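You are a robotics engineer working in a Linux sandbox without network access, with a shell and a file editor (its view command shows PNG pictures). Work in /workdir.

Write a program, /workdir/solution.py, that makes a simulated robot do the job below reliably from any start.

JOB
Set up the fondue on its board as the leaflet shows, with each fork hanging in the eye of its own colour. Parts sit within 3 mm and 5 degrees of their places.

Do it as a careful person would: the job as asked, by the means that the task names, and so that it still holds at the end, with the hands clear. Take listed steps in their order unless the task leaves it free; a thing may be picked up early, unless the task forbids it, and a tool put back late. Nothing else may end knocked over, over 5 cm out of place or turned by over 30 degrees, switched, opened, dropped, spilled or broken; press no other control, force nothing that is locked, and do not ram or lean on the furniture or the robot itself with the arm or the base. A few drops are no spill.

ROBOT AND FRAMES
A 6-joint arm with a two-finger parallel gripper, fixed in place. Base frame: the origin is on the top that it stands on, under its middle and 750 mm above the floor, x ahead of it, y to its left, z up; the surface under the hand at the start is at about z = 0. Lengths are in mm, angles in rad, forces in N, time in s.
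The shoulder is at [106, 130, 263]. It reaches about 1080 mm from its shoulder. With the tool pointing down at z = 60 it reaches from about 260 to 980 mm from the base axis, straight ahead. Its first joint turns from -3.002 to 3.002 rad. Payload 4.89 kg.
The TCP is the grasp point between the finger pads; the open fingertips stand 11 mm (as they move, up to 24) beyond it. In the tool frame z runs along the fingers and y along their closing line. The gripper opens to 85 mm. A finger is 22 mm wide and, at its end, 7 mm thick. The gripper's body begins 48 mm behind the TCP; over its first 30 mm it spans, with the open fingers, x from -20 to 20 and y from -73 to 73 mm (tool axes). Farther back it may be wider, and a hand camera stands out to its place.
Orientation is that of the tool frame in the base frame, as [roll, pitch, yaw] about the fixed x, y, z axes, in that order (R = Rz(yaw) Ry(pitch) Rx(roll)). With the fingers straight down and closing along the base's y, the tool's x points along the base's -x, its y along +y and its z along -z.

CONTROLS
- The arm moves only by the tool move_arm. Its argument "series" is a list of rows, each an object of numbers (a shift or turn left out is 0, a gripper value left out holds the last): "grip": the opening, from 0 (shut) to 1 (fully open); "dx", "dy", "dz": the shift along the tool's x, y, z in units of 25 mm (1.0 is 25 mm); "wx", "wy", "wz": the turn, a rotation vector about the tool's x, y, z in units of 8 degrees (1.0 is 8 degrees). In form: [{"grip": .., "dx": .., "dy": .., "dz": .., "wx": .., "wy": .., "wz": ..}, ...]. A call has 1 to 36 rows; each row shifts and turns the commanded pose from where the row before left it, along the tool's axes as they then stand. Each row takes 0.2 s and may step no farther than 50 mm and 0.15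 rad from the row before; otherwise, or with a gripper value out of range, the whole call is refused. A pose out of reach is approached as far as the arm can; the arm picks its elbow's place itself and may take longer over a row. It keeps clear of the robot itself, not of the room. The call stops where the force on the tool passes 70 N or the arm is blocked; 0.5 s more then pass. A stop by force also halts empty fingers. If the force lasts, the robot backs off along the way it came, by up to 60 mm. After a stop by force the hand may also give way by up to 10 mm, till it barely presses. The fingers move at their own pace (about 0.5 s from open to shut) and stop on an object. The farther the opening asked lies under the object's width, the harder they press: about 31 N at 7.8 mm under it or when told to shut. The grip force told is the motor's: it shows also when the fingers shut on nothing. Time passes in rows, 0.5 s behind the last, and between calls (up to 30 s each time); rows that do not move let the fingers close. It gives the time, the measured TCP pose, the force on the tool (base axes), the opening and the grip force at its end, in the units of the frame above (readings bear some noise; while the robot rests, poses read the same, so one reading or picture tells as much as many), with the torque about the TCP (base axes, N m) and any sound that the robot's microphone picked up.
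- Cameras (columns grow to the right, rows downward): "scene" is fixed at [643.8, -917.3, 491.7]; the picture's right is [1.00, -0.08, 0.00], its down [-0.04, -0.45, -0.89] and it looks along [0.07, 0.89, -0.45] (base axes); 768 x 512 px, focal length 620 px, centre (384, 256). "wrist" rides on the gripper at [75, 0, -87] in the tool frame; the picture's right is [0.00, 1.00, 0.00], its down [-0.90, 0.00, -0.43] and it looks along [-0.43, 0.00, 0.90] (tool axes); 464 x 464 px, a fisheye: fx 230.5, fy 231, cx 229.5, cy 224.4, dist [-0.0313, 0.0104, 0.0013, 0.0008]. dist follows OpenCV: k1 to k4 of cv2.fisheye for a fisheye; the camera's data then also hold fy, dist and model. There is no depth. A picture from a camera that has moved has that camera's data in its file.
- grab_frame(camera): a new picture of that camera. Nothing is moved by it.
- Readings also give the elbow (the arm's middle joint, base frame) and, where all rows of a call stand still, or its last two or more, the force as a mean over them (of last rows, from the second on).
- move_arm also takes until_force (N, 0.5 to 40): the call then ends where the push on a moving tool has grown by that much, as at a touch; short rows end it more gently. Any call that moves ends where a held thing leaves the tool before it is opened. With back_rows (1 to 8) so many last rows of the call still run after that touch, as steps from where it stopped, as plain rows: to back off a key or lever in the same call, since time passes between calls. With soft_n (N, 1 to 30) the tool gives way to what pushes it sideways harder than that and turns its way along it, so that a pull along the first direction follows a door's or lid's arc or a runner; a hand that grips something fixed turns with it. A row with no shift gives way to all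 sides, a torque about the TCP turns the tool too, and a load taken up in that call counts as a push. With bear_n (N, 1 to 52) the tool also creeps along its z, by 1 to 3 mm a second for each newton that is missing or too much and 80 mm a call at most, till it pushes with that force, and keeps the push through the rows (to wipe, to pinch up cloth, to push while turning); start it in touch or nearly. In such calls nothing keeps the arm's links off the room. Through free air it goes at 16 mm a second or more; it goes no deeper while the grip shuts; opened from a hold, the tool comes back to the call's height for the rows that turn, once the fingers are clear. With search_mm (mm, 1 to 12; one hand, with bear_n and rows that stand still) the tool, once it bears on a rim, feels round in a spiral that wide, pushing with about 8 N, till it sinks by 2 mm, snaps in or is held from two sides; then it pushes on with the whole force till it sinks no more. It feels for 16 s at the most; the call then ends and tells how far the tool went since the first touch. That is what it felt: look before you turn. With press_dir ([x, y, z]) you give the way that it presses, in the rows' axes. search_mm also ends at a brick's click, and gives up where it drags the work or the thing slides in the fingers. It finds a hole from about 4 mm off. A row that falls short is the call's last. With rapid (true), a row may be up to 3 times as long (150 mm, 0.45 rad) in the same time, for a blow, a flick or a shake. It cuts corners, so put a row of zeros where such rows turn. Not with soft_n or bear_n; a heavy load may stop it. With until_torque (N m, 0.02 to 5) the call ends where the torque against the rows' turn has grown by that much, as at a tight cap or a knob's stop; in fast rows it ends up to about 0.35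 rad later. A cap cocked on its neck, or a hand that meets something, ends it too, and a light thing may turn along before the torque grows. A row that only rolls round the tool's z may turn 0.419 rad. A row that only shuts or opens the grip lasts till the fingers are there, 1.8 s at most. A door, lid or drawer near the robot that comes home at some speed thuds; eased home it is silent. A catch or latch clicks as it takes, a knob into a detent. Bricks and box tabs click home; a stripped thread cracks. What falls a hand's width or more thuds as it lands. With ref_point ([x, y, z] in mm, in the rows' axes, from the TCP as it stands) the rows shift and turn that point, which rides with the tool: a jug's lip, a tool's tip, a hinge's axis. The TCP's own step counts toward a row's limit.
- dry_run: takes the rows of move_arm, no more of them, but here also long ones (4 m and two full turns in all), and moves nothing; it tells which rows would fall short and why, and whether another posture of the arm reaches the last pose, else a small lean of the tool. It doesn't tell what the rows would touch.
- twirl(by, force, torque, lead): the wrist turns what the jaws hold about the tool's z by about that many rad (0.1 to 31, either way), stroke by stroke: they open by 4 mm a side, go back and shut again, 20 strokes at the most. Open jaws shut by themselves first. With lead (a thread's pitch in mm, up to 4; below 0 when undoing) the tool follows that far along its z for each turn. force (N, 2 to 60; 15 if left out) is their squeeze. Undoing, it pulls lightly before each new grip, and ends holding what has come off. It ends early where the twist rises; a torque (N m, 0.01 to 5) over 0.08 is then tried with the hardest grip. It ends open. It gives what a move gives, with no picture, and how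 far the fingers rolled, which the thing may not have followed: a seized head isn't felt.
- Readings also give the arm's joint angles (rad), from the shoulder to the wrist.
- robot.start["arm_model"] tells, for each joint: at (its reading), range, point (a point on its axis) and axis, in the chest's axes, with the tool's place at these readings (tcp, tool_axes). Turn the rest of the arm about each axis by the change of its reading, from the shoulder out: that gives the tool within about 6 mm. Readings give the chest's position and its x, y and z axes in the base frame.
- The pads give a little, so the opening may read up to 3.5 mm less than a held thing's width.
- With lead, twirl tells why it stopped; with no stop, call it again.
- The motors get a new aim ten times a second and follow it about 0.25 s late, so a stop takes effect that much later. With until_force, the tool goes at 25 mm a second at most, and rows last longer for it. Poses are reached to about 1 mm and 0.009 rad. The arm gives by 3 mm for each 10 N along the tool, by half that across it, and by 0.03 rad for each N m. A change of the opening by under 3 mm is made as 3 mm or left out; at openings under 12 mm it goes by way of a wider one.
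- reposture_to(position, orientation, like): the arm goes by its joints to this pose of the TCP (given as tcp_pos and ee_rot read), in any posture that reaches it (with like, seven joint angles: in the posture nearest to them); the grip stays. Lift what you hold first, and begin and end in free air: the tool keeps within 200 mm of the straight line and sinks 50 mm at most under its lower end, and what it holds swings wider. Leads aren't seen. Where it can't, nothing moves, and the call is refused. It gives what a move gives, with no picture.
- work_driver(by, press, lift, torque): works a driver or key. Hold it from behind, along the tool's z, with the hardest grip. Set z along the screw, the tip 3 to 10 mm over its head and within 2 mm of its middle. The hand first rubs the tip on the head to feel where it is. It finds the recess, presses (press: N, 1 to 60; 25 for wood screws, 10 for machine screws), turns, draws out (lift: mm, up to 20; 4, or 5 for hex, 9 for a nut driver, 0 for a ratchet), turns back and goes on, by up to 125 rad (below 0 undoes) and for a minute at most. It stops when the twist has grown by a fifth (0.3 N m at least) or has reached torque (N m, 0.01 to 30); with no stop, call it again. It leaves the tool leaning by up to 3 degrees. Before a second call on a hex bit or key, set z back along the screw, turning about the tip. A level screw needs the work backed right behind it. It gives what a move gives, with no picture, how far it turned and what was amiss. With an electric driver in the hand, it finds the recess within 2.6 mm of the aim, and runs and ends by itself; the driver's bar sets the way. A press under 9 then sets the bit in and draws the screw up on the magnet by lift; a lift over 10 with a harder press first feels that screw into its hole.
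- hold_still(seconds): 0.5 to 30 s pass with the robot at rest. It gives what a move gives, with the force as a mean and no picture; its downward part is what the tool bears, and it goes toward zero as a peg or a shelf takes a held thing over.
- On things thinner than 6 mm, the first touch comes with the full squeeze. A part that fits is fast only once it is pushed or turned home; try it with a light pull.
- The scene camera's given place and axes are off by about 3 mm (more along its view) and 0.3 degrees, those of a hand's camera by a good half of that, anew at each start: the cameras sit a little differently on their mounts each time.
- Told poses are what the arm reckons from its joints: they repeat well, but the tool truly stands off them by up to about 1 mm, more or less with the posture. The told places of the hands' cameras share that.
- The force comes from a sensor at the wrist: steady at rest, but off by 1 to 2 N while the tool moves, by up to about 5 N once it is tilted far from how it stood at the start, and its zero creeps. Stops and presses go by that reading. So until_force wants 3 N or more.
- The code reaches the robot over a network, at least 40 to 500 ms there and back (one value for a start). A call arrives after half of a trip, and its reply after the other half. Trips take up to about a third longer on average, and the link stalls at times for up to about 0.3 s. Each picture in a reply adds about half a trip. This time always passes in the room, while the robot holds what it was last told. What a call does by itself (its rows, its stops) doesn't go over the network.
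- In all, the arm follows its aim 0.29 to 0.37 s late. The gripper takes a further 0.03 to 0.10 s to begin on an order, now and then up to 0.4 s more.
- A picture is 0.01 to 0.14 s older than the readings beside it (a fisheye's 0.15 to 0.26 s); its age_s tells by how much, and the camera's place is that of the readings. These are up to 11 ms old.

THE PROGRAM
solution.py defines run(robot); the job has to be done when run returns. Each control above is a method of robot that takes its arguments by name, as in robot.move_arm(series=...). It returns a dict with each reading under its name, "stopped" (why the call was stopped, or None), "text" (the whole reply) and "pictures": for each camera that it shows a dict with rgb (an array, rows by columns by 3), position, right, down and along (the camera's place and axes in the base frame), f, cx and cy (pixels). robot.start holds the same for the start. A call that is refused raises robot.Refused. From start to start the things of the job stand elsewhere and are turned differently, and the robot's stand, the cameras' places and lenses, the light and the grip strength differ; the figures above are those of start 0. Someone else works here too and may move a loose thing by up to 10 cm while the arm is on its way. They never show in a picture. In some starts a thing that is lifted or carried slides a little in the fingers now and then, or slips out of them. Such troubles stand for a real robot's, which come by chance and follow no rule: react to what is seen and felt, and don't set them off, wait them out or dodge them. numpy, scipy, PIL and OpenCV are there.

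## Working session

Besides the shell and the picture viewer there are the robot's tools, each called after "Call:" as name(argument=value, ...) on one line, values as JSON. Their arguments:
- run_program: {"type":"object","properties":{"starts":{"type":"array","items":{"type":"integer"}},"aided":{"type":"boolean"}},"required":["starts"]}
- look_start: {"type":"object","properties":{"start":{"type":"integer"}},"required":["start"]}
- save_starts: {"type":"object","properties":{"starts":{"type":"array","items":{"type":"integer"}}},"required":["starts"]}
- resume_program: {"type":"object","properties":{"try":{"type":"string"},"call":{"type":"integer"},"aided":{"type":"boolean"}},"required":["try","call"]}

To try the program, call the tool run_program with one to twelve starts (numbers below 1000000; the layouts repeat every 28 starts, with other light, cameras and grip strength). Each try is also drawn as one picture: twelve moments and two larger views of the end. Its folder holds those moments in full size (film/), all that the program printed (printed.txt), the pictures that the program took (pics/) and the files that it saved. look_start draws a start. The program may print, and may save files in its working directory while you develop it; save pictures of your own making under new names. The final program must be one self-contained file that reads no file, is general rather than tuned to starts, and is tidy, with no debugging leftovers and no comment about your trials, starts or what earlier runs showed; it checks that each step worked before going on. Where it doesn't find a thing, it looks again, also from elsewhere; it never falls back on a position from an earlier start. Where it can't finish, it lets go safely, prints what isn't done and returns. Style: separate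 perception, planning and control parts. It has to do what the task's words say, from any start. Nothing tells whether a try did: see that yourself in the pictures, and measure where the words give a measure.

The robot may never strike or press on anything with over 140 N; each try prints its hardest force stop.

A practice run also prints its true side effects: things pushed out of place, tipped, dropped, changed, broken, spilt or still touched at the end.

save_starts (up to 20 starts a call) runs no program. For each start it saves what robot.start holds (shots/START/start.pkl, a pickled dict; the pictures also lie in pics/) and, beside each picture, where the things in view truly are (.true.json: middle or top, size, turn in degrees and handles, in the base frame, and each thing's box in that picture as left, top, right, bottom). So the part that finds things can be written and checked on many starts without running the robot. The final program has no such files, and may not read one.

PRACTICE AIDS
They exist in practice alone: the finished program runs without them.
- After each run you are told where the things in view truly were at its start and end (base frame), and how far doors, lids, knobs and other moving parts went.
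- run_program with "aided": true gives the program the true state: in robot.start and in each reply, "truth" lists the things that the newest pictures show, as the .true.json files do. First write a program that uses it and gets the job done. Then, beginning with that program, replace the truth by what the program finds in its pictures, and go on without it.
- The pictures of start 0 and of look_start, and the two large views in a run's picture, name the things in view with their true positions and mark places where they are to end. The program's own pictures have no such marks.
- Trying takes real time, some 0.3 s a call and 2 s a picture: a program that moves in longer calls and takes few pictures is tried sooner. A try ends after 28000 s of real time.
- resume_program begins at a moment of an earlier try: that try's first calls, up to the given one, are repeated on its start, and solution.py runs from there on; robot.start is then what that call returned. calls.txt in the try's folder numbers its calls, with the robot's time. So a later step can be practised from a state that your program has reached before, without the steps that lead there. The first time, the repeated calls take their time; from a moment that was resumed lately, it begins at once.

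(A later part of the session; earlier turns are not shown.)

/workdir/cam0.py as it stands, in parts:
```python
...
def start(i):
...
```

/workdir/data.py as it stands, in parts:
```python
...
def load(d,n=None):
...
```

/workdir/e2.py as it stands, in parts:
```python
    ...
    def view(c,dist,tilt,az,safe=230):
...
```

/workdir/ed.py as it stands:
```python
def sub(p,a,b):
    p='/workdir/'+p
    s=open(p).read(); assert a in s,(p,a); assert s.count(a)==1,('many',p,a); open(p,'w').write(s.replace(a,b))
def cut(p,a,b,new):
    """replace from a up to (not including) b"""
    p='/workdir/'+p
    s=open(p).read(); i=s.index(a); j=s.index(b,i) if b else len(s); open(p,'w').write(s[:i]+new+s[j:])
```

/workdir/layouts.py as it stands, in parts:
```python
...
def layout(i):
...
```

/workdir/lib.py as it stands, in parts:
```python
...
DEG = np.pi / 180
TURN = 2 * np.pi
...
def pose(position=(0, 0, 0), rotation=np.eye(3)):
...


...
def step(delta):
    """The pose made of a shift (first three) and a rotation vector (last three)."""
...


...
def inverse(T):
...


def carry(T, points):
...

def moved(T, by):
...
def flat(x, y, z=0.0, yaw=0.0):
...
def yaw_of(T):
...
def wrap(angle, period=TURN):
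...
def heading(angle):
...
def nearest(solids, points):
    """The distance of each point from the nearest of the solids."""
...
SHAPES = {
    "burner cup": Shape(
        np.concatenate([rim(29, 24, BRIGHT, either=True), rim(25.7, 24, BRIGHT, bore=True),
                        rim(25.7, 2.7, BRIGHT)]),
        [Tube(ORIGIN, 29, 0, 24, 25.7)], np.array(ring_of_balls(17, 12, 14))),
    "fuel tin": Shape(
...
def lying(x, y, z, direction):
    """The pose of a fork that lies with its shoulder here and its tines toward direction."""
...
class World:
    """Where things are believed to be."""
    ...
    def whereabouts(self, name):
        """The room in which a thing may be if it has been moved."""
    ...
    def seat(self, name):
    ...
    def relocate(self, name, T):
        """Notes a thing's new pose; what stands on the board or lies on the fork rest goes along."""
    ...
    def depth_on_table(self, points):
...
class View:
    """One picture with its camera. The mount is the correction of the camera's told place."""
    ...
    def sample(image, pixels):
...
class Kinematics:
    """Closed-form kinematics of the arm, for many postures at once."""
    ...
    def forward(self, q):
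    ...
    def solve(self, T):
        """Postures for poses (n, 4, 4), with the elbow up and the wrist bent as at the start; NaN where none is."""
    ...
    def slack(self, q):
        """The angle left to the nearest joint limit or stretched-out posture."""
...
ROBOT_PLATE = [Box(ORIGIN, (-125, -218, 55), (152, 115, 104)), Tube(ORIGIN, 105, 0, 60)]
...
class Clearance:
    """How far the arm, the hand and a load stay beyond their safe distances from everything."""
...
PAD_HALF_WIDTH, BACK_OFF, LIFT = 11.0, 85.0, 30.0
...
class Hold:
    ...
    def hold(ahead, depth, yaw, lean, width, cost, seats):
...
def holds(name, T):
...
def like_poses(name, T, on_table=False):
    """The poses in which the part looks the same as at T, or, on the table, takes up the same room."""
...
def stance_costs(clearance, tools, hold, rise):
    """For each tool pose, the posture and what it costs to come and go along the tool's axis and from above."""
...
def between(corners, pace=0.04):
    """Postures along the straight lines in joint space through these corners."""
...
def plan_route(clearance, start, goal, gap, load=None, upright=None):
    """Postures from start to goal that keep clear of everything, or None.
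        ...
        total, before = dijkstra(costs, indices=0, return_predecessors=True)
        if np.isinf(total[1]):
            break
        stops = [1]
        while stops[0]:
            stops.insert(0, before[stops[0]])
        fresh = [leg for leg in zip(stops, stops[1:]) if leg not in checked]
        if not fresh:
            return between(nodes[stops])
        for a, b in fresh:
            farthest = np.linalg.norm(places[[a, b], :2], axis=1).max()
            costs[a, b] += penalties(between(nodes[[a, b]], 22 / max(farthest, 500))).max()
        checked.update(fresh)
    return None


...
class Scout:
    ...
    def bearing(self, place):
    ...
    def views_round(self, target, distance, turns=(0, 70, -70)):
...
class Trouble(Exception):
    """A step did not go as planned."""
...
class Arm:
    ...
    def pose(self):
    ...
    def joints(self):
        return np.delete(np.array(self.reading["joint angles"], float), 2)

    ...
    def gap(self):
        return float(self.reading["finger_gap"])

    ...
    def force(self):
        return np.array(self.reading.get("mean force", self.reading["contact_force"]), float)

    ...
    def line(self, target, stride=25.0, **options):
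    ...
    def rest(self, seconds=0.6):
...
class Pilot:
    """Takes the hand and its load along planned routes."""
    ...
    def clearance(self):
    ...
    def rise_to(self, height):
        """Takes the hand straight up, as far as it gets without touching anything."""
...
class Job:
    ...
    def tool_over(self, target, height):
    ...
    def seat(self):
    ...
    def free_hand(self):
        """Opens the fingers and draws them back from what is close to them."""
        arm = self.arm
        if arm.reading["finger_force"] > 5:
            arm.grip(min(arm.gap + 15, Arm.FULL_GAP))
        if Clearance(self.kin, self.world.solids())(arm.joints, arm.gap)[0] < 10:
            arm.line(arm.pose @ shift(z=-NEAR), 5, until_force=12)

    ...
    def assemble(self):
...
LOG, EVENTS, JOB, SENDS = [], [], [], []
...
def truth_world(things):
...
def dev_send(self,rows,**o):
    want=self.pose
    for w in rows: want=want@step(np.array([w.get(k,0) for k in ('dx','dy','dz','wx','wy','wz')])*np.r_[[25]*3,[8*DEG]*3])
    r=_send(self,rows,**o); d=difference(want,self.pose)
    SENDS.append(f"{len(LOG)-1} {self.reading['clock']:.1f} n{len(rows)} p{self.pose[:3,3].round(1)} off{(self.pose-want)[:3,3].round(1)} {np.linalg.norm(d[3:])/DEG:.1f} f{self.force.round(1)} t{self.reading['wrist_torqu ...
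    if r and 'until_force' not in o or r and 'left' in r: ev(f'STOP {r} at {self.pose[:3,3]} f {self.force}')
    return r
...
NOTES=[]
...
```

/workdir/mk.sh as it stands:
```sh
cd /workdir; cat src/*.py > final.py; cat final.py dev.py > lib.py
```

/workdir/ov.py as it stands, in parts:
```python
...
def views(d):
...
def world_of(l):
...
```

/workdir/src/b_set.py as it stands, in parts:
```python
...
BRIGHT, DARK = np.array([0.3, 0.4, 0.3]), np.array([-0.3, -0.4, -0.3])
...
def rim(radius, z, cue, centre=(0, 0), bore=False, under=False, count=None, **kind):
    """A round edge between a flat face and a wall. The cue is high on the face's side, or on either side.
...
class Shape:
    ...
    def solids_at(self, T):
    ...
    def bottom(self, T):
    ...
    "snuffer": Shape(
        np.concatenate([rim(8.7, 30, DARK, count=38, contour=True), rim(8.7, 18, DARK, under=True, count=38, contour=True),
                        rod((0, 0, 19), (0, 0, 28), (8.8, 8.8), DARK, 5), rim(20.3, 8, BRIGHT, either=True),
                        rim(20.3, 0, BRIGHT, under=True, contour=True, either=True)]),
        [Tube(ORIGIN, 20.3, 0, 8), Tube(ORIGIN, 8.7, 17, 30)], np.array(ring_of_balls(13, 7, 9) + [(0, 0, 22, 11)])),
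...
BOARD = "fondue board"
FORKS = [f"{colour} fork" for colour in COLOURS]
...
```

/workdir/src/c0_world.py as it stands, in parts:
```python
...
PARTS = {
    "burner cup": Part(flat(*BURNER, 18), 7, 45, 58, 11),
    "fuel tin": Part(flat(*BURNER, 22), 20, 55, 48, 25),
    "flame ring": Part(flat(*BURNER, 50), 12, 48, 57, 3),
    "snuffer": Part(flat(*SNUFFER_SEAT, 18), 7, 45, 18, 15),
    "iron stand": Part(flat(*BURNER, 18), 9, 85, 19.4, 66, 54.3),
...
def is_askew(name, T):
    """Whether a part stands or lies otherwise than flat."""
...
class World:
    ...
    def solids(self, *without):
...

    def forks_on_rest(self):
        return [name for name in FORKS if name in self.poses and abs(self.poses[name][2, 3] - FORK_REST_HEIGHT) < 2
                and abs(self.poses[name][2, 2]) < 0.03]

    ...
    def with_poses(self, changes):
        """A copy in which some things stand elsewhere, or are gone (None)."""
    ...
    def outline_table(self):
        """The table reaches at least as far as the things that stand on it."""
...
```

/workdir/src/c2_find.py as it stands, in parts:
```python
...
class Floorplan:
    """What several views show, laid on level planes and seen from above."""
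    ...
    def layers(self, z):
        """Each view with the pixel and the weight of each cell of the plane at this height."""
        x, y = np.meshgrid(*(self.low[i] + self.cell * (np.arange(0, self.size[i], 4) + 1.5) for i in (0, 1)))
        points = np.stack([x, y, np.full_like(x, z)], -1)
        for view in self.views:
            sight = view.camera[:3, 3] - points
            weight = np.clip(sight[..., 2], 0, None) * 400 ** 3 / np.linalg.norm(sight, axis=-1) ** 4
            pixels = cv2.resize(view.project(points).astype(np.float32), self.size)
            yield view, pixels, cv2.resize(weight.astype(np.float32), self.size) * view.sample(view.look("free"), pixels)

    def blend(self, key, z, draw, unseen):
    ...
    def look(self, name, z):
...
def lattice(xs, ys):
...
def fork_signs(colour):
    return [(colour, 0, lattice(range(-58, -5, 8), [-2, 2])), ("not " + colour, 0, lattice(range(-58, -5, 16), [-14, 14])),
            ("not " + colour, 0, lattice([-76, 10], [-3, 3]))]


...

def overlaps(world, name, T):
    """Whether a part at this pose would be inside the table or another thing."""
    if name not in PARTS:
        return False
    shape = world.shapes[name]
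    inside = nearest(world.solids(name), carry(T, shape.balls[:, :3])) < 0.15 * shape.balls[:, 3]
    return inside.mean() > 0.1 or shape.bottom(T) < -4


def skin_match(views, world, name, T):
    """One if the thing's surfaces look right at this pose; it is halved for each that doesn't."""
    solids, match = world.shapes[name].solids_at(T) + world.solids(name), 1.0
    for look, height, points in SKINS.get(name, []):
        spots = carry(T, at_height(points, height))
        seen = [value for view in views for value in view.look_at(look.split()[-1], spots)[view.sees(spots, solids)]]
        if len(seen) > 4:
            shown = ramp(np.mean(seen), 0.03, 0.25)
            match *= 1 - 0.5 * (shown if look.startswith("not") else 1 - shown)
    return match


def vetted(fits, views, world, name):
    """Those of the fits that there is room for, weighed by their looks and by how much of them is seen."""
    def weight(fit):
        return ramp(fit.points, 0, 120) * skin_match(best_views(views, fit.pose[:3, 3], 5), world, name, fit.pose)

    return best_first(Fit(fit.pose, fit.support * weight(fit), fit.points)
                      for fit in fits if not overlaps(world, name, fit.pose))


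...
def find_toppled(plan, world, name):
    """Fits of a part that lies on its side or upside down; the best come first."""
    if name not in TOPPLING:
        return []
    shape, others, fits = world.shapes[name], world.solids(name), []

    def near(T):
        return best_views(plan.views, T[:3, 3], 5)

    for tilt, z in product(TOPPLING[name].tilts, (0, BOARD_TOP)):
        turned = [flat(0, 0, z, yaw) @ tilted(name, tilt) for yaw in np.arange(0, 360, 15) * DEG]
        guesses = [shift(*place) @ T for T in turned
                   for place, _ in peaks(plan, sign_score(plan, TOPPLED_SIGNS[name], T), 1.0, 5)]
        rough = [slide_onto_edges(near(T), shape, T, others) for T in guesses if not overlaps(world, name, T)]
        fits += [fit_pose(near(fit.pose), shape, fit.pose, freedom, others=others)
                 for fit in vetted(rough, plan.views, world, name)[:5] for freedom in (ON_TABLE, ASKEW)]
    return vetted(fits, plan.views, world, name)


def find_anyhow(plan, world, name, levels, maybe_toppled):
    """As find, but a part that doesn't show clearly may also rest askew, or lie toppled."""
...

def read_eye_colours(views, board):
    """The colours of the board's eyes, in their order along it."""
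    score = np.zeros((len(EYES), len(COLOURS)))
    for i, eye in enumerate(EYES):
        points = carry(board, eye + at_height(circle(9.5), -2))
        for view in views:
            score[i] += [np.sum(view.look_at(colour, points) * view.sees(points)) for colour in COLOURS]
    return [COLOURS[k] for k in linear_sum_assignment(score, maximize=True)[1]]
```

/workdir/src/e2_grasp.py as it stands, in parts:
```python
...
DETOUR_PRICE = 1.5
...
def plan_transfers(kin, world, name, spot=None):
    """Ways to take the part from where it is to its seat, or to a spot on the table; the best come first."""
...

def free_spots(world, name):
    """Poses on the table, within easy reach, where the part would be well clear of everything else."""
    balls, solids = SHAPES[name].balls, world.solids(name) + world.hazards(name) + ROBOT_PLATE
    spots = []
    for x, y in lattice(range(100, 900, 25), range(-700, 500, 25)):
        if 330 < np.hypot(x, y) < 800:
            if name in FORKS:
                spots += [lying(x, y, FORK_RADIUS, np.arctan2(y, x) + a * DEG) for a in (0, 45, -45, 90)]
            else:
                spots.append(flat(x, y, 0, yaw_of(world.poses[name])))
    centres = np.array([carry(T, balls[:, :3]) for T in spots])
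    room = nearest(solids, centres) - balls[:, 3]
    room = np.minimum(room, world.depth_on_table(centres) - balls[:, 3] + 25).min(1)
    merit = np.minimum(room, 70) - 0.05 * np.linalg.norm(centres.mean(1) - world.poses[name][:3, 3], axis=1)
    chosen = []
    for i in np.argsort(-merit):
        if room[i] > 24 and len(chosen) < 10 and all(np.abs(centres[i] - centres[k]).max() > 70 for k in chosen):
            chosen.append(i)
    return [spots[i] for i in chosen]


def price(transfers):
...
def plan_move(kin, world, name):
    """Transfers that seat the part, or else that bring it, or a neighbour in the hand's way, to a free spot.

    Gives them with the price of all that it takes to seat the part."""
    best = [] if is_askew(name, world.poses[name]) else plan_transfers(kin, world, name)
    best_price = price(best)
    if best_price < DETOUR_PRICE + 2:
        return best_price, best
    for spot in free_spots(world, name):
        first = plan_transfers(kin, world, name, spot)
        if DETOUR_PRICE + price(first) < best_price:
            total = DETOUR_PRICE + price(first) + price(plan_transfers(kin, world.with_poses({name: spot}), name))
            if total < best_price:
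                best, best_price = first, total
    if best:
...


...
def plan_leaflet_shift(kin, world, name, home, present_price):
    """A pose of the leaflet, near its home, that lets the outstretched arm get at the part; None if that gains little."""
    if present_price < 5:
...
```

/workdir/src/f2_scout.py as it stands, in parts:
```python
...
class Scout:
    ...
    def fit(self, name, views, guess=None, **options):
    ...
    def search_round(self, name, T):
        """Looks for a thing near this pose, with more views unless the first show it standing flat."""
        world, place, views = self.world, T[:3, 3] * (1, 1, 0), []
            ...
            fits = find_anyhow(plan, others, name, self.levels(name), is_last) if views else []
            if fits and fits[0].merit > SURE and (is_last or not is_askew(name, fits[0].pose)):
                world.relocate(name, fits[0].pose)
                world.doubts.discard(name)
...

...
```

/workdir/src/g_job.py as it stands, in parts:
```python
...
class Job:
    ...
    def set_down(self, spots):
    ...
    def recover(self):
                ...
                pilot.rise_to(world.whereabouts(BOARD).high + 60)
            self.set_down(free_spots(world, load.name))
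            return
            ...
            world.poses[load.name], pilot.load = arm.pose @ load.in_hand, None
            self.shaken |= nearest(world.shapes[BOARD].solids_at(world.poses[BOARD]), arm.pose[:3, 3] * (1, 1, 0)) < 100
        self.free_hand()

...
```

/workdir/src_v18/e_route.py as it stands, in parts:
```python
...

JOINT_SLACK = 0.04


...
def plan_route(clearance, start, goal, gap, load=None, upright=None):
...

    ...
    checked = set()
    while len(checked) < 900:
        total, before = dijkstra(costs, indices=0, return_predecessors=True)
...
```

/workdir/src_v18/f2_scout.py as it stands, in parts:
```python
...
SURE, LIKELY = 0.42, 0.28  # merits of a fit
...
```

View /workdir/v/a.png

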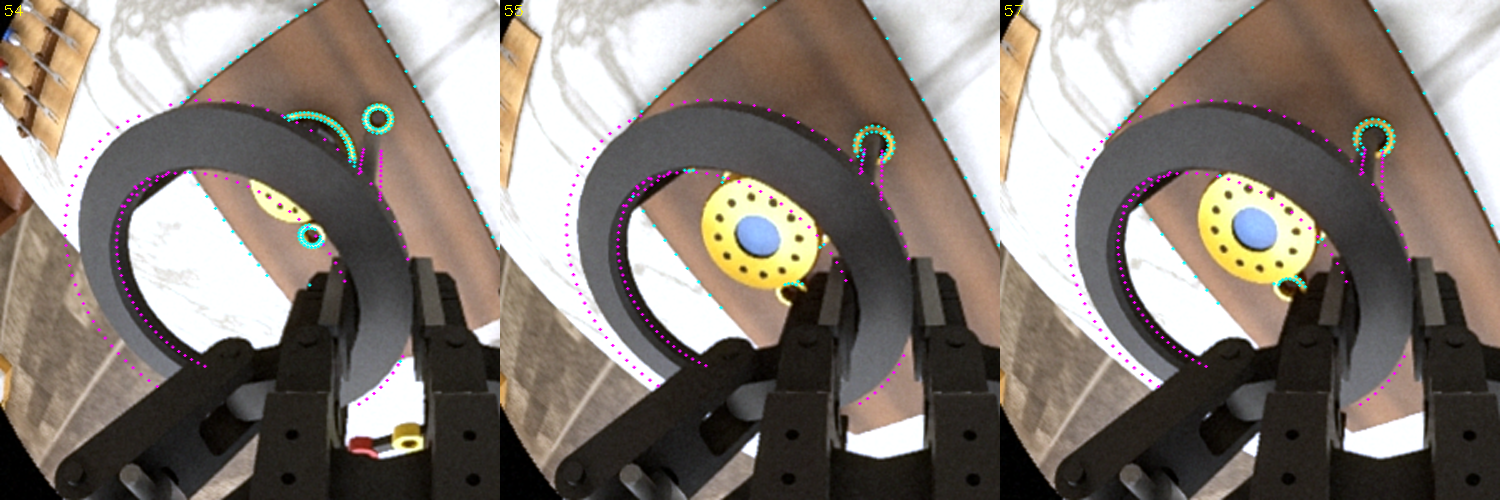

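```bash
cd /workdir; cat > e7.py <<'E'
from ed import *
p='src/e2_grasp.py'
sub(p,'''def free_spots(world, name):''','''def free_spots(world, name, count=10):''')
sub(p,'''len(chosen) < 10 and''','''len(chosen) < count and''')
sub(p,'''    for spot in free_spots(world, name):
        first = plan''','''    for rank, spot in enumerate(free_spots(world, name, 50)):
        if rank >= 10 and best_price < (DETOUR_PRICE + 3 if name in FORKS else np.inf):
            break
        first = plan''')
sub(p,'''    """A pose of the leaflet, near its home, that lets the outstretched arm get at the part; None if that gains little."""''',
'''    """A pose of the leaflet near its home that lets the outstretched arm get at the part, if that is worth it."""''')
sub('src/g_job.py','self.set_down(free_spots(world, load.name))','self.set_down(free_spots(world, load.name, 30))')
p='src/c2_find.py'
cut(p,'def overlaps(','def skin_match(','''def can_rest(world, name, T):
    """Whether a part at this pose would be neither inside the table or another thing, nor up in the air."""
    if name not in PARTS:
        return True
    shape = world.shapes[name]
    centres = carry(T, shape.balls[:, :3])
    inside = nearest(world.solids(name), centres) < 0.15 * shape.balls[:, 3]
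    return inside.mean() <= 0.1 and -4 < shape.bottom(T) < (np.inf if world.is_over_board(centres.mean(0)) else 15)


''')
sub(p,'for fit in fits if not overlaps(world, name, fit.pose))','for fit in fits if can_rest(world, name, fit.pose))')
sub(p,'for T in guesses if not overlaps(world, name, T)]','for T in guesses if can_rest(world, name, T)]')
sub(p,'Those of the fits that there is room for, weighed','Those of the fits in which the thing can rest, weighed')
sub(p,'''            yield view, pixels, cv2.resize(weight.astype(np.float32), self.size) * view.sample(view.look("free"), pixels)
''','''            weight = cv2.resize(weight.astype(np.float32), self.size)
            yield view, pixels, weight * view.sample(view.look("free"), pixels)
''')
sub(p,'''    return [(colour, 0, lattice(range(-58, -5, 8), [-2, 2])), ("not " + colour, 0, lattice(range(-58, -5, 16), [-14, 14])),
''','''    return [(colour, 0, lattice(range(-58, -5, 8), [-2, 2])),
            ("not " + colour, 0, lattice(range(-58, -5, 16), [-14, 14])),
''')
sub('src/b_set.py','''        np.concatenate([rim(8.7, 30, DARK, count=38, contour=True), rim(8.7, 18, DARK, under=True, count=38, contour=True),
''','''        np.concatenate([rim(8.7, 30, DARK, count=38, contour=True),
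                        rim(8.7, 18, DARK, under=True, count=38, contour=True),
''')
sub('src/c0_world.py','''    def forks_on_rest(self):''','''    def is_over_board(self, point, margin=10.0):
        return BOARD in self.poses and nearest(self.shapes[BOARD].solids_at(self.poses[BOARD]), point * (1, 1, 0)) < margin

    def forks_on_rest(self):''')
sub('src/g_job.py','''nearest(world.shapes[BOARD].solids_at(world.poses[BOARD]), arm.pose[:3, 3] * (1, 1, 0)) < 100''','''world.is_over_board(arm.pose[:3, 3], 100)''')
p='src/f2_scout.py'
sub(p,'''            if fits and fits[0].merit > SURE and (is_last or not is_askew(name, fits[0].pose)):
''','''            if fits and fits[0].merit > SURE and (is_last or is_plain(name, fits)):
''')
sub(p,'''with more views unless the first show it standing flat.''','''with more views unless the first show it plainly.''')
sub('src/c2_find.py','''def read_eye_colours(''','''def is_plain(name, fits):
    """Whether the best of these fits stands flat, with no rival at another place or height."""
    rivals = [fit for fit in fits if np.linalg.norm((fit.pose - fits[0].pose)[:3, 3]) > 4]
    return not is_askew(name, fits[0].pose) and all(fit.merit < 0.8 * fits[0].merit for fit in rivals)


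def read_eye_colours(''')
E
python e7.py; sh mk.sh; python lint.py; cat > t39.py <<'E'
from ov import *
import sys
st=pickle.load(open('shots/0/start.pkl','rb'))
kin=Kinematics(st)
L,_=pickle.load(open('runs/022_start100/views.pkl','rb'))
w=world_of(L[72]); w.seated=L[72]['seated']; w0=world_of(L[30]); w0.poses=dict(L[20]['world']); w0.outline_table(); w.table=w0.table
n='blue fork'; t=time.time(); pr,c=plan_move(kin,w,n); print(pr,c[0].spot[:3,3],time.time()-t)
sp=free_spots(w,n,50); print(len(sp)); print([(round(price(plan_transfers(kin,w,n,s)),1),round(price(plan_transfers(kin,w.with_poses({n:s}),n)),1)) for s in sp])
t=time.time(); plan_transfers(kin,w0,'burner cup',flat(300,-200)); print(time.time()-t)
V=[View(l['pic'],l['tool'],l['gap'],L[-1]['mount'].copy()) for l in L[73:75]]; p=w.poses[n][:3,3]*(1,1,0)
F=find_anyhow(Floorplan(V,p-170,p+170,170/110),w,n,(20,7,25),False); print([(round(f.merit,2),f.pose[:3,3].round(1)) for f in F[:4]],is_plain(n,F))
E
python t39.py | sed 's/np.float64//g'
```

```text
unused run 2217
long 455 return BOARD in self.poses and nearest(self.shapes[BOARD].solids_at(self.poses[BOARD]), point * (1, 1, 0)) < margin
4.040500468787187 [ 300. -150.    7.] 3.048560619354248
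32
[((0.3), inf), ((0.4), inf), ((0.3), inf), ((0.3), inf), ((1.6), inf), ((0.3), inf), ((0.6), inf), ((0.3), inf), ((1.2), inf), ((0.3), inf), ((1.3), (1.2)), ((0.3), inf), ((0.3), inf), (inf, inf), ((0.3), inf), ((0.3), (2.5)), ((0.4), (4.7)), ((2.3), (1.4)), ((1.3), inf), ((0.4), inf), ((0.4), (2.7)), ((0.3), inf), (inf, inf), ((0.3), inf), ((0.6), (1.2)), ((0.3), inf), ((0.4), inf), ((0.6), inf), ((0.8), inf), ((0.4), inf), ((0.3), inf), ((0.3), inf)]
1.2085380554199219
[((0.41), array([  81. , -526.1,   20. ])), ((0.26), array([  80.3, -528.4,    7. ])), ((0.25), array([  80.6, -530.7,   20. ])), ((0.21), array([  77.4, -532.8,    7. ]))] True
```

```bash
cd /workdir; cat > e7.py <<'E'
from ed import *
sub('src/c2_find.py','nearest(world.solids(name), centres)','nearest(world.solids(name, "fork rest"), centres)')
sub('src/c0_world.py','''        return BOARD in self.poses and nearest(self.shapes[BOARD].solids_at(self.poses[BOARD]), point * (1, 1, 0)) < margin
''','''        solids = self.shapes[BOARD].solids_at(self.poses[BOARD]) if BOARD in self.poses else []
        return nearest(solids, point * (1, 1, 0)) < margin
''')
E
python e7.py; sh mk.sh; python lint.py; python t39.py | sed 's/np.float64//g' | tail -1; cat layouts.py; grep -h "leaflet middle" -r runs/*/printed.txt | head -2; ls shots | tr '\n' ' '
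```

```text
unused run 2218
[((0.69), array([ 146.2, -535.2,   20. ])), ((0.49), array([ 146.1, -537.1,    7. ])), ((0.41), array([  81. , -526.1,   20. ])), ((0.26), array([  80.3, -528.4,    7. ]))] True
from lib import *
import json
def layout(i):
    s=pickle.load(open(f'/workdir/shots/{i}/start.pkl','rb'))
    T=json.load(open(f'/workdir/shots/{i}/pics/000_scene.true.json'))['things']
    W=json.load(open(f'/workdir/shots/{i}/pics/000_wrist.true.json'))['things']
    names={t['name'] for t in T}
    T=T+[t for t in W if t['name'] not in names]
    return s,truth_poses(T),T
if __name__=='__main__':
    for i in range(28):
        s,P,T=layout(i); B=P['fondue board']
        def rel(n):
            if n not in P: return '   -   '
            D=inverse(B)@P[n]; return f"{D[0,3]:.0f},{D[1,3]:.0f},{yaw_of(D)/DEG:.0f}"
        print(i,len(T),f"B {B[0,3]:.0f},{B[1,3]:.0f},{yaw_of(B)/DEG:.0f}",'leaf',rel('leaflet'),'rest',rel('fork rest'),'|',' '.join(f"{n.split()[-1]} {P[n][0,3]:.0f},{P[n][1,3]:.0f}" for n in list(SHAPES)[:7] if n in P), 'tcp',s['tcp_pos'])
0 1 10 11 12 13 14 15 16 17 18 19 2 20 21 22 23 24 25 26 27 3 4 5 6 7 8 9 
```

```bash
cd /workdir; nproc; free -m | head -2; cat moved.py; for r in 016 017 018 022; do python moved.py $r; done 2>&1 | cut -c1-200 | tail -40; ls runs | tr '\n' ' '
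```

```text
2
               total        used        free      shared  buff/cache   available
Mem:            3984         362        3351          13         504        3621
from ov import *
import glob,sys
for f in sorted(glob.glob(f'runs/{sys.argv[1]}*/views.pkl')):
    d=f.split('/')[1]; L,_=pickle.load(open(f,'rb')); last={}; held=set()
    for i,l in enumerate(L):
        if l['held']: held.add(l['held'])
        for t in l['truth'] or []:
            n=t['name']; c=np.array(t['centre'])
            if n=='fondue fork': continue
            if n in last and n not in held and np.linalg.norm(c-last[n][1])>6:
                j=last[n][0]; print(d,n,'views',j,i,'by',(c-last[n][1]).round(),'hand dist',[int(np.linalg.norm(L[k]['tool'][:3,3]-last[n][1])) for k in range(j,i+1)][-4:],'held',l['held'],len(l['seated']))
            last[n]=(i,c)
016_start47 leaflet views 18 19 by [ 3. 23.  0.] hand dist [259, 253] held None 0
016_start47 fondue pot views 20 21 by [-67. -51.   0.] hand dist [497, 132] held None 0
016_start47 leaflet views 34 35 by [  0. -21.   0.] hand dist [261, 266] held None 1
016_start63 fondue board views 8 9 by [56. 23.  0.] hand dist [685, 115] held None 0
016_start64 fondue board views 8 9 by [ 57. -26.   0.] hand dist [451, 112] held None 0
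017_start66 fondue board views 8 9 by [-21.  59.   0.] hand dist [485, 111] held None 0
017_start68 iron stand views 18 19 by [-20.  74.   0.] hand dist [621, 157] held None 0
017_start72 leaflet views 30 33 by [ 0. 16.  0.] hand dist [338, 596, 666, 253] held None 0
017_start72 leaflet views 61 62 by [  1. -15.   0.] hand dist [259, 265] held None 1
018_start73 fondue pot views 37 38 by [ 77. -55.   0.] hand dist [151, 121] held None 5
018_start74 iron stand views 32 33 by [-83. -40.   4.] hand dist [104, 232] held None 4
018_start76 fuel tin views 19 20 by [54. 21.  0.] hand dist [111, 68] held None 1
018_start79 leaflet views 32 33 by [-16.  13.   0.] hand dist [312, 253] held None 0
018_start79 leaflet views 76 77 by [ 15. -11.   0.] hand dist [299, 266] held None 1
018_start81 leaflet views 42 43 by [-10.  12.   0.] hand dist [296, 255] held None 0
018_start81 leaflet views 56 57 by [ 5. -9.  0.] hand dist [259, 265] held None 1
018_start82 leaflet views 27 28 by [-14.  17.   0.] hand dist [260, 252] held None 0
018_start82 leaflet views 103 104 by [ 10. -21.   0.] hand dist [317, 266] held None 1
022_start100 leaflet views 14 15 by [ 0. 16.  0.] hand dist [260, 255] held None 0
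022_start100 leaflet views 22 23 by [  0. -14.   0.] hand dist [260, 265] held None 1
022_start103 leaflet views 18 19 by [ 2. 33.  0.] hand dist [260, 251] held None 0
022_start103 leaflet views 26 27 by [ -1. -31.   0.] hand dist [259, 272] held None 1
022_start103 fuel tin views 29 30 by [-56.  51.   0.] hand dist [111, 67] held None 1
022_start103 fuel tin views 34 35 by [99. 76. 18.] hand dist [68, 215] held None 1
022_start107 leaflet views 16 17 by [-18.  14.   0.] hand dist [260, 252] held None 0
022_start107 leaflet views 24 25 by [ 14. -12.   0.] hand dist [259, 266] held None 1
022_start110 leaflet views 14 15 by [-11.  12.   0.] hand dist [260, 255] held None 0
022_start110 leaflet views 22 23 by [ 10. -11.   0.] hand dist [259, 266] held None 1
002_start1 004_start10 005_start10 006_start10 007_start11 007_start2 008_start1 008_start12 008_start16 008_start21 008_start23 008_start25 008_start27 008_start9 009_start25 010_start25 011_start0 011_start19 011_start2 011_start22 011_start27 011_start6 012_start19 013_start28 013_start30 013_start53 014_start34 014_start44 014_start47 014_start55 015_start44 015_start47 015_start55 015_start56 016_start47 016_start57 016_start59 016_start60 016_start61 016_start63 016_start64 016_start65 017_start65 017_start66 017_start67 017_start68 017_start69 017_start70 017_start71 017_start72 018_start66 018_start73 018_start74 018_start76 018_start77 018_start78 018_start79 018_start80 018_start81 018_start82 019_start86 019_start89 019_start92 020_start89 020_start92 021_start89 021_start92 021_start95 022_start100 022_start103 022_start107 022_start109 022_start110 022_start111 022_start113 022_start74 
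```

```bash
cd /workdir; cat > db.py <<'E'
from layouts import *
import glob
DB={}
for f in sorted(glob.glob('runs/0[012]*/views.pkl'),reverse=True):
    k=int(f.split('/')[1].split('start')[1])%28
    if k in DB: continue
    try: L,_=pickle.load(open(f,'rb'))
    except Exception: continue
    lf=[t for l in L[:12] for t in (l.get('truth') or []) if t['name']=='leaflet']
    if lf: DB[k]=(lf[0]['centre'][0],lf[0]['centre'][1],lf[0]['yaw'])
for k in range(28):
    if k not in DB:
        s,P,T=layout(k); print(k,'leaflet' in P)
pickle.dump(DB,open('leaf.pkl','wb')); print(sorted(DB))
E
python db.py
cat > sim.py <<'E'
from layouts import *
import lib, sys, time
LEAF=pickle.load(open('leaf.pkl','rb'))
class Fake:
    class Refused(Exception): pass
    def __init__(s,start):
        s.start=start; s.kin=Kinematics(start); s.T=pose(start['tcp_pos'],Rotation.from_euler('xyz',start['ee_rot']).as_matrix()); s.gap=85; s.width=0; s.clock=0
    def reply(s,stopped=None):
        q=s.kin.solve(s.T)[0]
        return {'tcp_pos':s.T[:3,3].copy(),'ee_rot':Rotation.from_matrix(s.T[:3,:3]).as_euler('xyz'),'joint angles':np.insert(q,2,0),'finger_gap':s.gap,'finger_force':0,'contact_force':np.zeros(3),'wrist_torque':[0,0,0],'stopped':stopped,'clock':s.clock}
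    def move_arm(s,series,**o):
        for w in series:
            T=s.T@step(np.array([w.get(k,0) for k in ('dx','dy','dz','wx','wy','wz')])*np.r_[[25]*3,[8*DEG]*3]); s.clock+=0.2
            if np.isnan(s.kin.solve(T)).any(): return s.reply()
            s.T=T
            if 'grip' in w: s.gap=w['grip']*85 or s.width
        return s.reply()
    def hold_still(s,seconds): return s.reply()
    def dry_run(s,series): return {}
def simulate(k,seed):
    rng=np.random.default_rng(seed*100+k); s,P,T=layout(k); w=truth_world(T)
    if k in LEAF: w.poses['leaflet']=flat(*LEAF[k][:2],0,LEAF[k][2]*DEG)
    if 'leaflet' not in w.poses or any(n not in w.poses for n in PARTS): return None
    w.outline_table(); JOB.clear(); EVENTS.clear(); NOTES.clear(); SENDS.clear()
    jit=flat(*rng.normal(0,1,2),0,0)
    w.poses={n:jit@T for n,T in w.poses.items()}
    r=Fake(s); job=Job(r); job.world.__dict__.update(w.__dict__); w=job.world; out=[]
    def shove(n):
        for _ in range(200):
            d=rng.uniform(55,98)*heading(rng.uniform(0,TURN)); T=moved(w.poses[n],d); b=w.shapes[n].balls
            if n==BOARD: b=np.array([(x,y,10,10) for x,y in lattice(range(-140,141,28),range(-80,81,20))])
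            c=carry(T,b[:,:3])
            if (nearest(w.solids(n)+ROBOT_PLATE,c)-b[:,3]).min()>10 and w.depth_on_table(c).min()>-15 and np.linalg.norm(T[:3,3]-r.kin.base)<1050:
                w.relocate(n,T); out.append(f'[{n} {d[0]:.0f},{d[1]:.0f}]'); return
    victim=rng.choice([BOARD,BOARD,*PARTS]) if seed else None
    if victim==BOARD: shove(BOARD); victim=None
    sc=job.scout
    def search(n):
        T=w.poses[n]; room=w.whereabouts(n); w.doubts.add(n); place=T[:3,3]*(1,1,0)
        facing=wrap(yaw_of(T)+90*DEG-sc.bearing(place))/DEG if n=='leaflet' else 0
        v=sc.views_round(place+room.high/3*Z,room.radius+90,facing+np.array((35,-35)))
        if len(v)<2: out.append(f'views{len(v)}:{n}')
        w.doubts.discard(n); return True
    def inspect():
        v=sc.views_round(carry(w.poses[BOARD],(20,0,70)),330,(0,100,-100))
        if len(v)<2: out.append(f'inspect{len(v)}')
    sc.look=lambda:1; sc.search=search; sc.inspect=inspect; sc.survey=lambda:job.pilot.rise_to(340); sc.board_is_there=lambda v:True; sc.is_seated=lambda *a:True
    state={'v':victim}
    def aim(n,views):
        if n==state['v']:
            state['v']=None; shove(n); w.doubts.add(n); raise Trouble('moved')
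        w.doubts.discard(n)
    job.aim=aim
    ap=job.approach
    def approach(tr):
        t=ap(tr); r.width=t.hold.width
        if t.spot is not None or t.cost>4: out.append(t.name.split()[0 if t.name in FORKS else -1]+('>' if t.spot is not None else '')+f'{t.cost:.0f}')
        return t
    job.approach=approach
    def lower(target,entry): job.arm.line(job.tool_over(target,0),5); return 0.0
    job.lower=lower
    ml=job.move_leaflet
    def move_leaflet(t): r.width=3; out.append('LEAF'); ml(t)
    job.move_leaflet=move_leaflet
    t=time.time()
    try: job.assemble(); res='ok'
    except Lost as e: res=f'FAIL {e}'
    return f"{k}/{seed} {res} {' '.join(out)} | {' | '.join(n[3:] for n in NOTES if 'moved' not in n)} {time.time()-t:.0f}s"
if __name__=='__main__':
    for a in sys.argv[1:]:
        k,seed=a.split('/')
        for kk in (range(28) if k=='a' else [int(k)]): print(simulate(kk,int(seed)),flush=True)
E
export OMP_NUM_THREADS=1 OPENBLAS_NUM_THREADS=1; timeout 500 python sim.py 16/0 0/1 19/2
```

```text
[0, 1, 2, 3, 4, 5, 6, 7, 8, 9, 10, 11, 12, 13, 14, 15, 16, 17, 18, 19, 20, 21, 22, 23, 24, 25, 26, 27]
16/0 ok LEAF LEAF red>1 yellow>1 green>1 blue>1 |  30s
0/1 ok [fondue board -56,46] LEAF LEAF |  32s
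19/2 FAIL no free spot to set it down LEAF LEAF [fuel tin -66,5] red>0 yellow>0 blue>1 blue>1 blue>1 blue>1 blue>1 blue>1 blue>1 | blue fork: no free spot to set it down | blue fork: no free spot to set it down | blue fork: no free spot to set it down | blue fork: no free spot to set it down | blue fork: no free spot to set it down | blue fork: no free spot to set it down | blue fork: no free spot to set it down 89s
```

```bash
cd /workdir; export OMP_NUM_THREADS=1 OPENBLAS_NUM_THREADS=1; (python sim.py a/1 a/3 > s1.txt 2>&1 &) ; python sim.py a/2 a/4 > s2.txt 2>&1; sleep 60; cat s1.txt s2.txt | grep -v "|  [0-9]*s" | cut -c1-260; cat s1.txt s2.txt | wc -l
```

```text
Still running in the background as job /tmp/bash_jobs.1000/7669cf3aa44b (pid 7302).
```

```bash
cd /workdir; sleep 570; cat s1.txt s2.txt | wc -l
```

```text
100
```

```bash
cd /workdir; cat s1.txt s2.txt | wc -l; cat s1.txt s2.txt | grep -v "|  [0-9]*s" | cut -c1-260; echo; cat s1.txt s2.txt | grep "views\|inspect" | cut -c1-150 | head -20; cat s1.txt s2.txt | awk '{print $NF}' | sort -n | tail -4
```

```text
112
17/1 ok [burner cup -22,-64] | burner cup: no way to carry it 80s
21/1 FAIL no free spot to set it down [fondue board -67,-44] red>1 red>0 red>0 red>0 red>0 red>0 red>0 | red fork: no free spot to set it down | red fork: no free spot to set it down | red fork: no free spot to set it down | red fork: no free spot to set it do
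19/2 FAIL no free spot to set it down LEAF LEAF [fuel tin -66,5] red>0 yellow>0 blue>1 blue>1 blue>1 blue>1 blue>1 blue>1 blue>1 | blue fork: no free spot to set it down | blue fork: no free spot to set it down | blue fork: no free spot to set it down | blue f
21/4 FAIL there is no hold on the blue fork red>1 yellow>2 green>1 blue>1 [blue fork -60,73] | blue fork: there is no hold on the blue fork | blue fork: there is no hold on the blue fork | blue fork: there is no hold on the blue fork | blue fork: there is no h

18/4 ok [pot lid -68,56] views0:pot lid red>0 yellow>1 green>0 blue>1 |  41s
63s
80s
89s
137s
```

```bash
cd /workdir; export OMP_NUM_THREADS=1 OPENBLAS_NUM_THREADS=1; cat > t41.py <<'E'
import sim, lib, sys
from lib import *
k,seed=map(int,sys.argv[1].split('/'))
_r=lib.Pilot.route; seen=[0]
def route(self,target,gap):
    r=_r(self,target,gap)
    if r is None and seen[0]<3 and self.load:
        seen[0]+=1; ld=self.load; own=SHAPES[ld.name].balls; balls=np.column_stack([carry(ld.in_hand,own[:,:3]),own[:,3]]); c=self.clearance(); g=self.kin.solve(target)[0]
        print('NO ROUTE',ld.name,self.arm.pose[:3,3],target[:3,3],'q',self.arm.joints,g,'spare',c(np.array([self.arm.joints,g]),gap,balls),self.world.doubts)
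        q=between(np.array([self.arm.joints,g]),0.1); print(c(q,gap,balls).round()); print(c(q,gap).round())
        pickle.dump((self.world.poses,self.arm.joints,g,gap,balls,ld.name),open(f'nr{k}_{seen[0]}.pkl','wb'))
    return r
lib.Pilot.route=route
print(sim.simulate(k,seed)[:80])
j=JOB[0]; pickle.dump(j.world,open(f'w{k}_{seed}.pkl','wb'))
E
python t41.py 19/2 & python t41.py 21/1; wait; python t41.py 21/4 & python t41.py 17/1; wait
```

```text
NO ROUTE red fork [ 203.6  -304.42   72.15] [ 772.01 -188.22   59.15] q [-1.23  0.33  2.62  3.04  2.   -1.81] [-0.3   0.89  1.39  2.32  2.01 -1.66] spare [ 6. 17.] {'red fork'}
[  6.   1.  10.  12.   9. -34. -32. -10. -18. -28. -28. -18.  10.  17.]
[ 18.   9.  20.  27.   9. -34. -32. -10.  -1. -28. -28. -18.  10.  24.]
NO ROUTE red fork [341.7  -56.23  58.7 ] [ 772.71 -185.13   58.7 ] q [-0.28  0.34  2.45  2.39  2.05 -0.82] [-0.25  0.93  1.37  2.32  2.18 -1.6 ] spare [16.84 17.  ] {'red fork'}
[ 17.  16.  -0.  -4.  -8.   1.   1.  -3. -19.   2.  16.  17.]
[ 17.  16.  15.  15.  11.  13.  11.  -3. -15.  10.  24.  24.]
NO ROUTE red fork [341.7  -56.23  58.7 ] [ 772.71 -185.13   58.7 ] q [-0.28  0.34  2.45  2.39  2.05 -0.82] [-0.25  0.93  1.37  2.32  2.18 -1.6 ] spare [16.84 17.  ] {'red fork'}
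[ 17.  16.  -0.  -4.  -8.   1.   1.  -3. -19.   2.  16.  17.]
[ 17.  16.  15.  15.  11.  13.  11.  -3. -15.  10.  24.  24.]
21/1 FAIL no free spot to set it down [fondue board -67,-44] red>1 red>0 red>0 r
NO ROUTE blue fork [ 107.79 -549.55   70.45] [ 368.86 -573.71   57.45] q [-1.42  0.69  1.98  2.7   2.36 -1.6 ] [-1.08  0.98  1.19  1.59  2.14 -0.7 ] spare [6.   6.34] {'blue fork'}
[  6.  -1.  -2. -11. -15. -19. -17.  -3.  -3.   1.   2.   4.   6.]
[21. 18. 14. -3. -7.  4.  2.  1.  0.  1.  2.  4.  6.]
NO ROUTE blue fork [ 119.01 -401.87   57.45] [ 368.86 -573.71   57.45] q [-1.33  0.61  2.4   3.08  2.35 -1.66] [-1.08  0.98  1.19  1.59  2.14 -0.7 ] spare [17.    6.34] {'blue fork'}
[ 17.   7.  -2. -10. -17. -22. -23. -24. -38. -54. -46. -28. -13.  -4.   3.   6.]
[ 23.  15.   6.  -6. -16. -21. -21. -24. -38. -54. -46. -28. -13.  -4.   3.   6.]
NO ROUTE blue fork [ 119.01 -401.87   57.45] [ 368.86 -573.71   57.45] q [-1.33  0.61  2.4   3.08  2.35 -1.66] [-1.08  0.98  1.19  1.59  2.14 -0.7 ] spare [17.    6.34] {'blue fork'}
[ 17.   7.  -2. -10. -17. -22. -23. -24. -38. -54. -46. -28. -13.  -4.   3.   6.]
[ 23.  15.   6.  -6. -16. -21. -21. -24. -38. -54. -46. -28. -13.  -4.   3.   6.]
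19/2 FAIL no free spot to set it down LEAF LEAF [fuel tin -66,5] red>0 yellow>0 
NO ROUTE burner cup [943.68 166.77  65.9 ] [570.52  29.68 101.05] q [ 0.11  1.28  0.51  1.82  1.83 -0.11] [-0.21  0.38  2.12  2.5   1.57  0.02] spare [-3.32 27.37] {'burner cup'}
[ -3.  -7. -16. -18. -17. -18. -23. -24.  -6.   6.  -4. -26.  -8.  12.  28.  26.  25.  27.]
[ 11.  -2. -16. -18. -17. -18. -20. -11.  11.  19.  -4. -26.  -8.  12.  28.  43.  43.  43.]
NO ROUTE burner cup [943.68 166.77  65.9 ] [567.86  30.15 101.05] q [ 0.11  1.28  0.51  1.82  1.83 -0.11] [-0.21  0.38  2.12  2.5   1.57 -0.09] spare [-3.32 27.37] {'burner cup'}
[ -3.  -7. -16. -18. -17. -19. -23. -24.  -6.   6.  -6. -25.  -6.  13.  28.  26.  25.  27.]
[ 11.  -2. -16. -18. -17. -18. -20. -10.  12.  18.  -6. -25.  -6.  13.  31.  44.  43.  43.]
NO ROUTE burner cup [943.68 166.77  65.9 ] [573.12  28.94 101.05] q [ 0.11  1.28  0.51  1.82  1.83 -0.11] [-0.21  0.39  2.11  2.5   1.57  0.12] spare [-3.32 27.37] {'burner cup'}
[ -3.  -7. -16. -19. -18. -18. -23. -23.  -6.   5.  -5. -26.  -8.  12.  26.  26.  25.  27.]
[ 11.  -2. -16. -19. -18. -18. -20. -11.  10.  19.  -3. -26.  -8.  12.  26.  43.  43.  43.]
17/1 ok [burner cup -22,-64] | burner cup: no way to carry it 89s
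21/4 FAIL there is no hold on the blue fork red>1 yellow>2 green>1 blue>1 [blue 
```

```bash
cd /workdir; export OMP_NUM_THREADS=1 OPENBLAS_NUM_THREADS=1; cat > t42.py <<'E'
import lib,inspect,time
from lib import *
src=inspect.getsource(plan_route).replace('< 900','< 6000').replace("return between(nodes[stops])","print('checked',len(checked),'nodes',len(nodes),places[stops].round()); return between(nodes[stops])").replace("    return None","    print('none',len(checked),len(nodes)); return None")
exec(src,lib.__dict__)
for f in ('nr21_1','nr21_2','nr19_1','nr19_2','nr17_1'):
    k=f[2:4]; kin=Kinematics(pickle.load(open(f'shots/{k}/start.pkl','rb')))
    P,q,g,gap,balls,n=pickle.load(open(f+'.pkl','rb')); w=World(); w.poses=P
    t=time.time(); up=None
    if 'cup' in n:
        T=kin.forward(g)[0]; up=T[:3,:3].T@Z; balls=np.vstack([balls,balls-14*np.r_[up,0]])
    lib.plan_route(Clearance(kin,w.solids(n)),q,g,gap,balls,up); print(f,time.time()-t)
w=pickle.load(open('w21_4.pkl','rb')); kin=Kinematics(pickle.load(open(f'shots/21/start.pkl','rb'))); n='blue fork'
print({k:(T[:2,3].round(),round(yaw_of(T)/DEG)) for k,T in w.poses.items() if k in (BOARD,n,'leaflet','fork rest')})
src=like_poses(n,w.poses[n]); c=Clearance(kin,w.solids(),True)
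for h in holds(n,w.poses[n]):
    q,cost=stance_costs(c,src@h.entry,h,LIFT); i=np.argmin(np.abs((src@h.tool)[:,2,1])+((src@h.tool)[:,2,2]>0))
    print(h.seats,h.width,round(h.cost,1),cost.min().round(1),q[i],kin.slack(q[i]).round(2),c(q[i:i+1],29).round(),Clearance(kin,[],True)(q[i:i+1],29).round())
E
python t42.py
```

```text
checked 1195 nodes 207 [[ 204. -304.   72.]
 [ 597. -459.  220.]
 [ 772. -188.   59.]]
nr21_1 7.677790641784668
checked 1826 nodes 219 [[ 342.  -56.   59.]
 [ 489.  -86.  220.]
 [ 721. -166.  220.]
 [ 773. -185.   59.]]
nr21_2 10.953057050704956
checked 1924 nodes 197 [[ 108. -550.   70.]
 [ 108. -550.  110.]
 [ 369. -574.   57.]]
nr19_1 10.66261100769043
checked 1614 nodes 189 [[ 119. -402.   57.]
 [ 141. -550.  110.]
 [ 369. -574.   57.]]
nr19_2 9.706765413284302
none 453 136
nr17_1 2.9607346057891846
{'fondue board': (array([ 602., -186.]), -7), 'blue fork': (array([ 138., -193.]), -58), 'fork rest': (array([ 147., -208.]), 32), 'leaflet': (array([732.,  99.]), 6)}
True 14 0.5 inf [-2.22  0.15  2.81  2.56  1.42  0.33] 0.05 [-43.] [-43.]
True 14 1.4 inf [-2.22  0.12  2.81  2.52  1.42  0.33] 0.05 [-46.] [-46.]
True 14 0.2 inf [-2.28  0.24  2.72  2.37  1.4   0.25] 0.14 [-65.] [-65.]
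True 14 1.1 inf [-2.28  0.21  2.72  2.34  1.4   0.25] 0.14 [-65.] [-65.]
True 14 0.1 inf [-2.32  0.35  2.62  2.2   1.38  0.19] 0.24 [-107.] [-107.]
True 14 1.0 inf [-2.32  0.33  2.62  2.18  1.38  0.19] 0.24 [-107.] [-107.]
False 14 0 inf [-1.67  0.75  3.03  3.94  1.78 -2.25] -0.17 [-97.] [-97.]
False 3.5 0.5 inf [-1.41  0.56  3.    3.67  1.81 -1.98] -0.14 [-88.] [-88.]
False 14 0 inf [-1.45  0.89  3.    4.08  1.96 -2.05] -0.13 [-82.] [-82.]
False 3.5 0.5 inf [-1.18  0.6   2.95  3.63  2.   -1.76] -0.09 [-68.] [-68.]
False 14 0 inf [-1.23  0.92  2.94  4.    2.17 -1.83] -0.08 [-60.] [-60.]
False 3.5 0.5 inf [-0.98  0.62  2.88  3.48  2.18 -1.53] -0.02 [-43.] [-43.]
False 14 0 inf [-1.04  0.92  2.87  3.81  2.36 -1.61] -0.01 [-45.] [-45.]
False 3.5 0.5 inf [-0.82  0.64  2.81  3.25  2.34 -1.3 ] 0.06 [-14.] [-14.]
```

```bash
cd /workdir; export OMP_NUM_THREADS=1 OPENBLAS_NUM_THREADS=1; cat > e7.py <<'E'
from ed import *
sub('src/e_route.py','JOINT_SLACK = 0.04\n','JOINT_SLACK, MAX_LEGS = 0.04, 6000\n')
sub('src/e_route.py','len(checked) < 900','len(checked) < MAX_LEGS')
sub('sim.py',"    if victim==BOARD:","    dropped=[rng.choice(list(PARTS))] if seed>=10 else []\n    if dropped: victim=None\n    if victim==BOARD:")
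sub('sim.py',"    ml=job.move_leaflet","""    co=job.carry_over
    def carry_over(spot):
        n=job.pilot.load.name
        if n in dropped:
            dropped.clear(); a=w.poses[n][:3,3]; b=w.seat(n)[:3,3]; B=w.shapes[n].balls
            for _ in range(300):
                p=a+rng.uniform(0,1)**0.5*(b-a)+rng.normal(0,35,3); z=18.0*w.is_over_board(p,0.1)
                T=lying(p[0],p[1],z+7,rng.uniform(0,TURN)) if n in FORKS else flat(p[0],p[1],z,rng.uniform(0,TURN)); c=carry(T,B[:,:3])
                if (nearest(w.solids(n)+ROBOT_PLATE,c)-B[:,3]*0.8).min()>0 and w.depth_on_table(c).min()>-15:
                    out.append(f'[drop {n} {(inverse(w.poses[BOARD])@T)[:3,3].round()}]'); job.pilot.load=None; r.gap=15; job.arm.rest(); w.poses[n]=T; w.doubts.add(n); job.pilot.rise_to(250); raise Trouble('moved')
        return co(spot)
    job.carry_over=carry_over
    ml=job.move_leaflet""")
E
python e7.py; sh mk.sh; (python sim.py 19/2 a/10 a/12 > s1.txt 2>&1 &) ; python sim.py 21/1 a/11 a/13 > s2.txt 2>&1; while pgrep -f sim.py >/dev/null; do sleep 5; done
```

```text
Still running in the background as job /tmp/bash_jobs.1000/3413408befec (pid 7788).
```

```bash
cd /workdir; sleep 575; cat s1.txt s2.txt | wc -l
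```

```text
75
```

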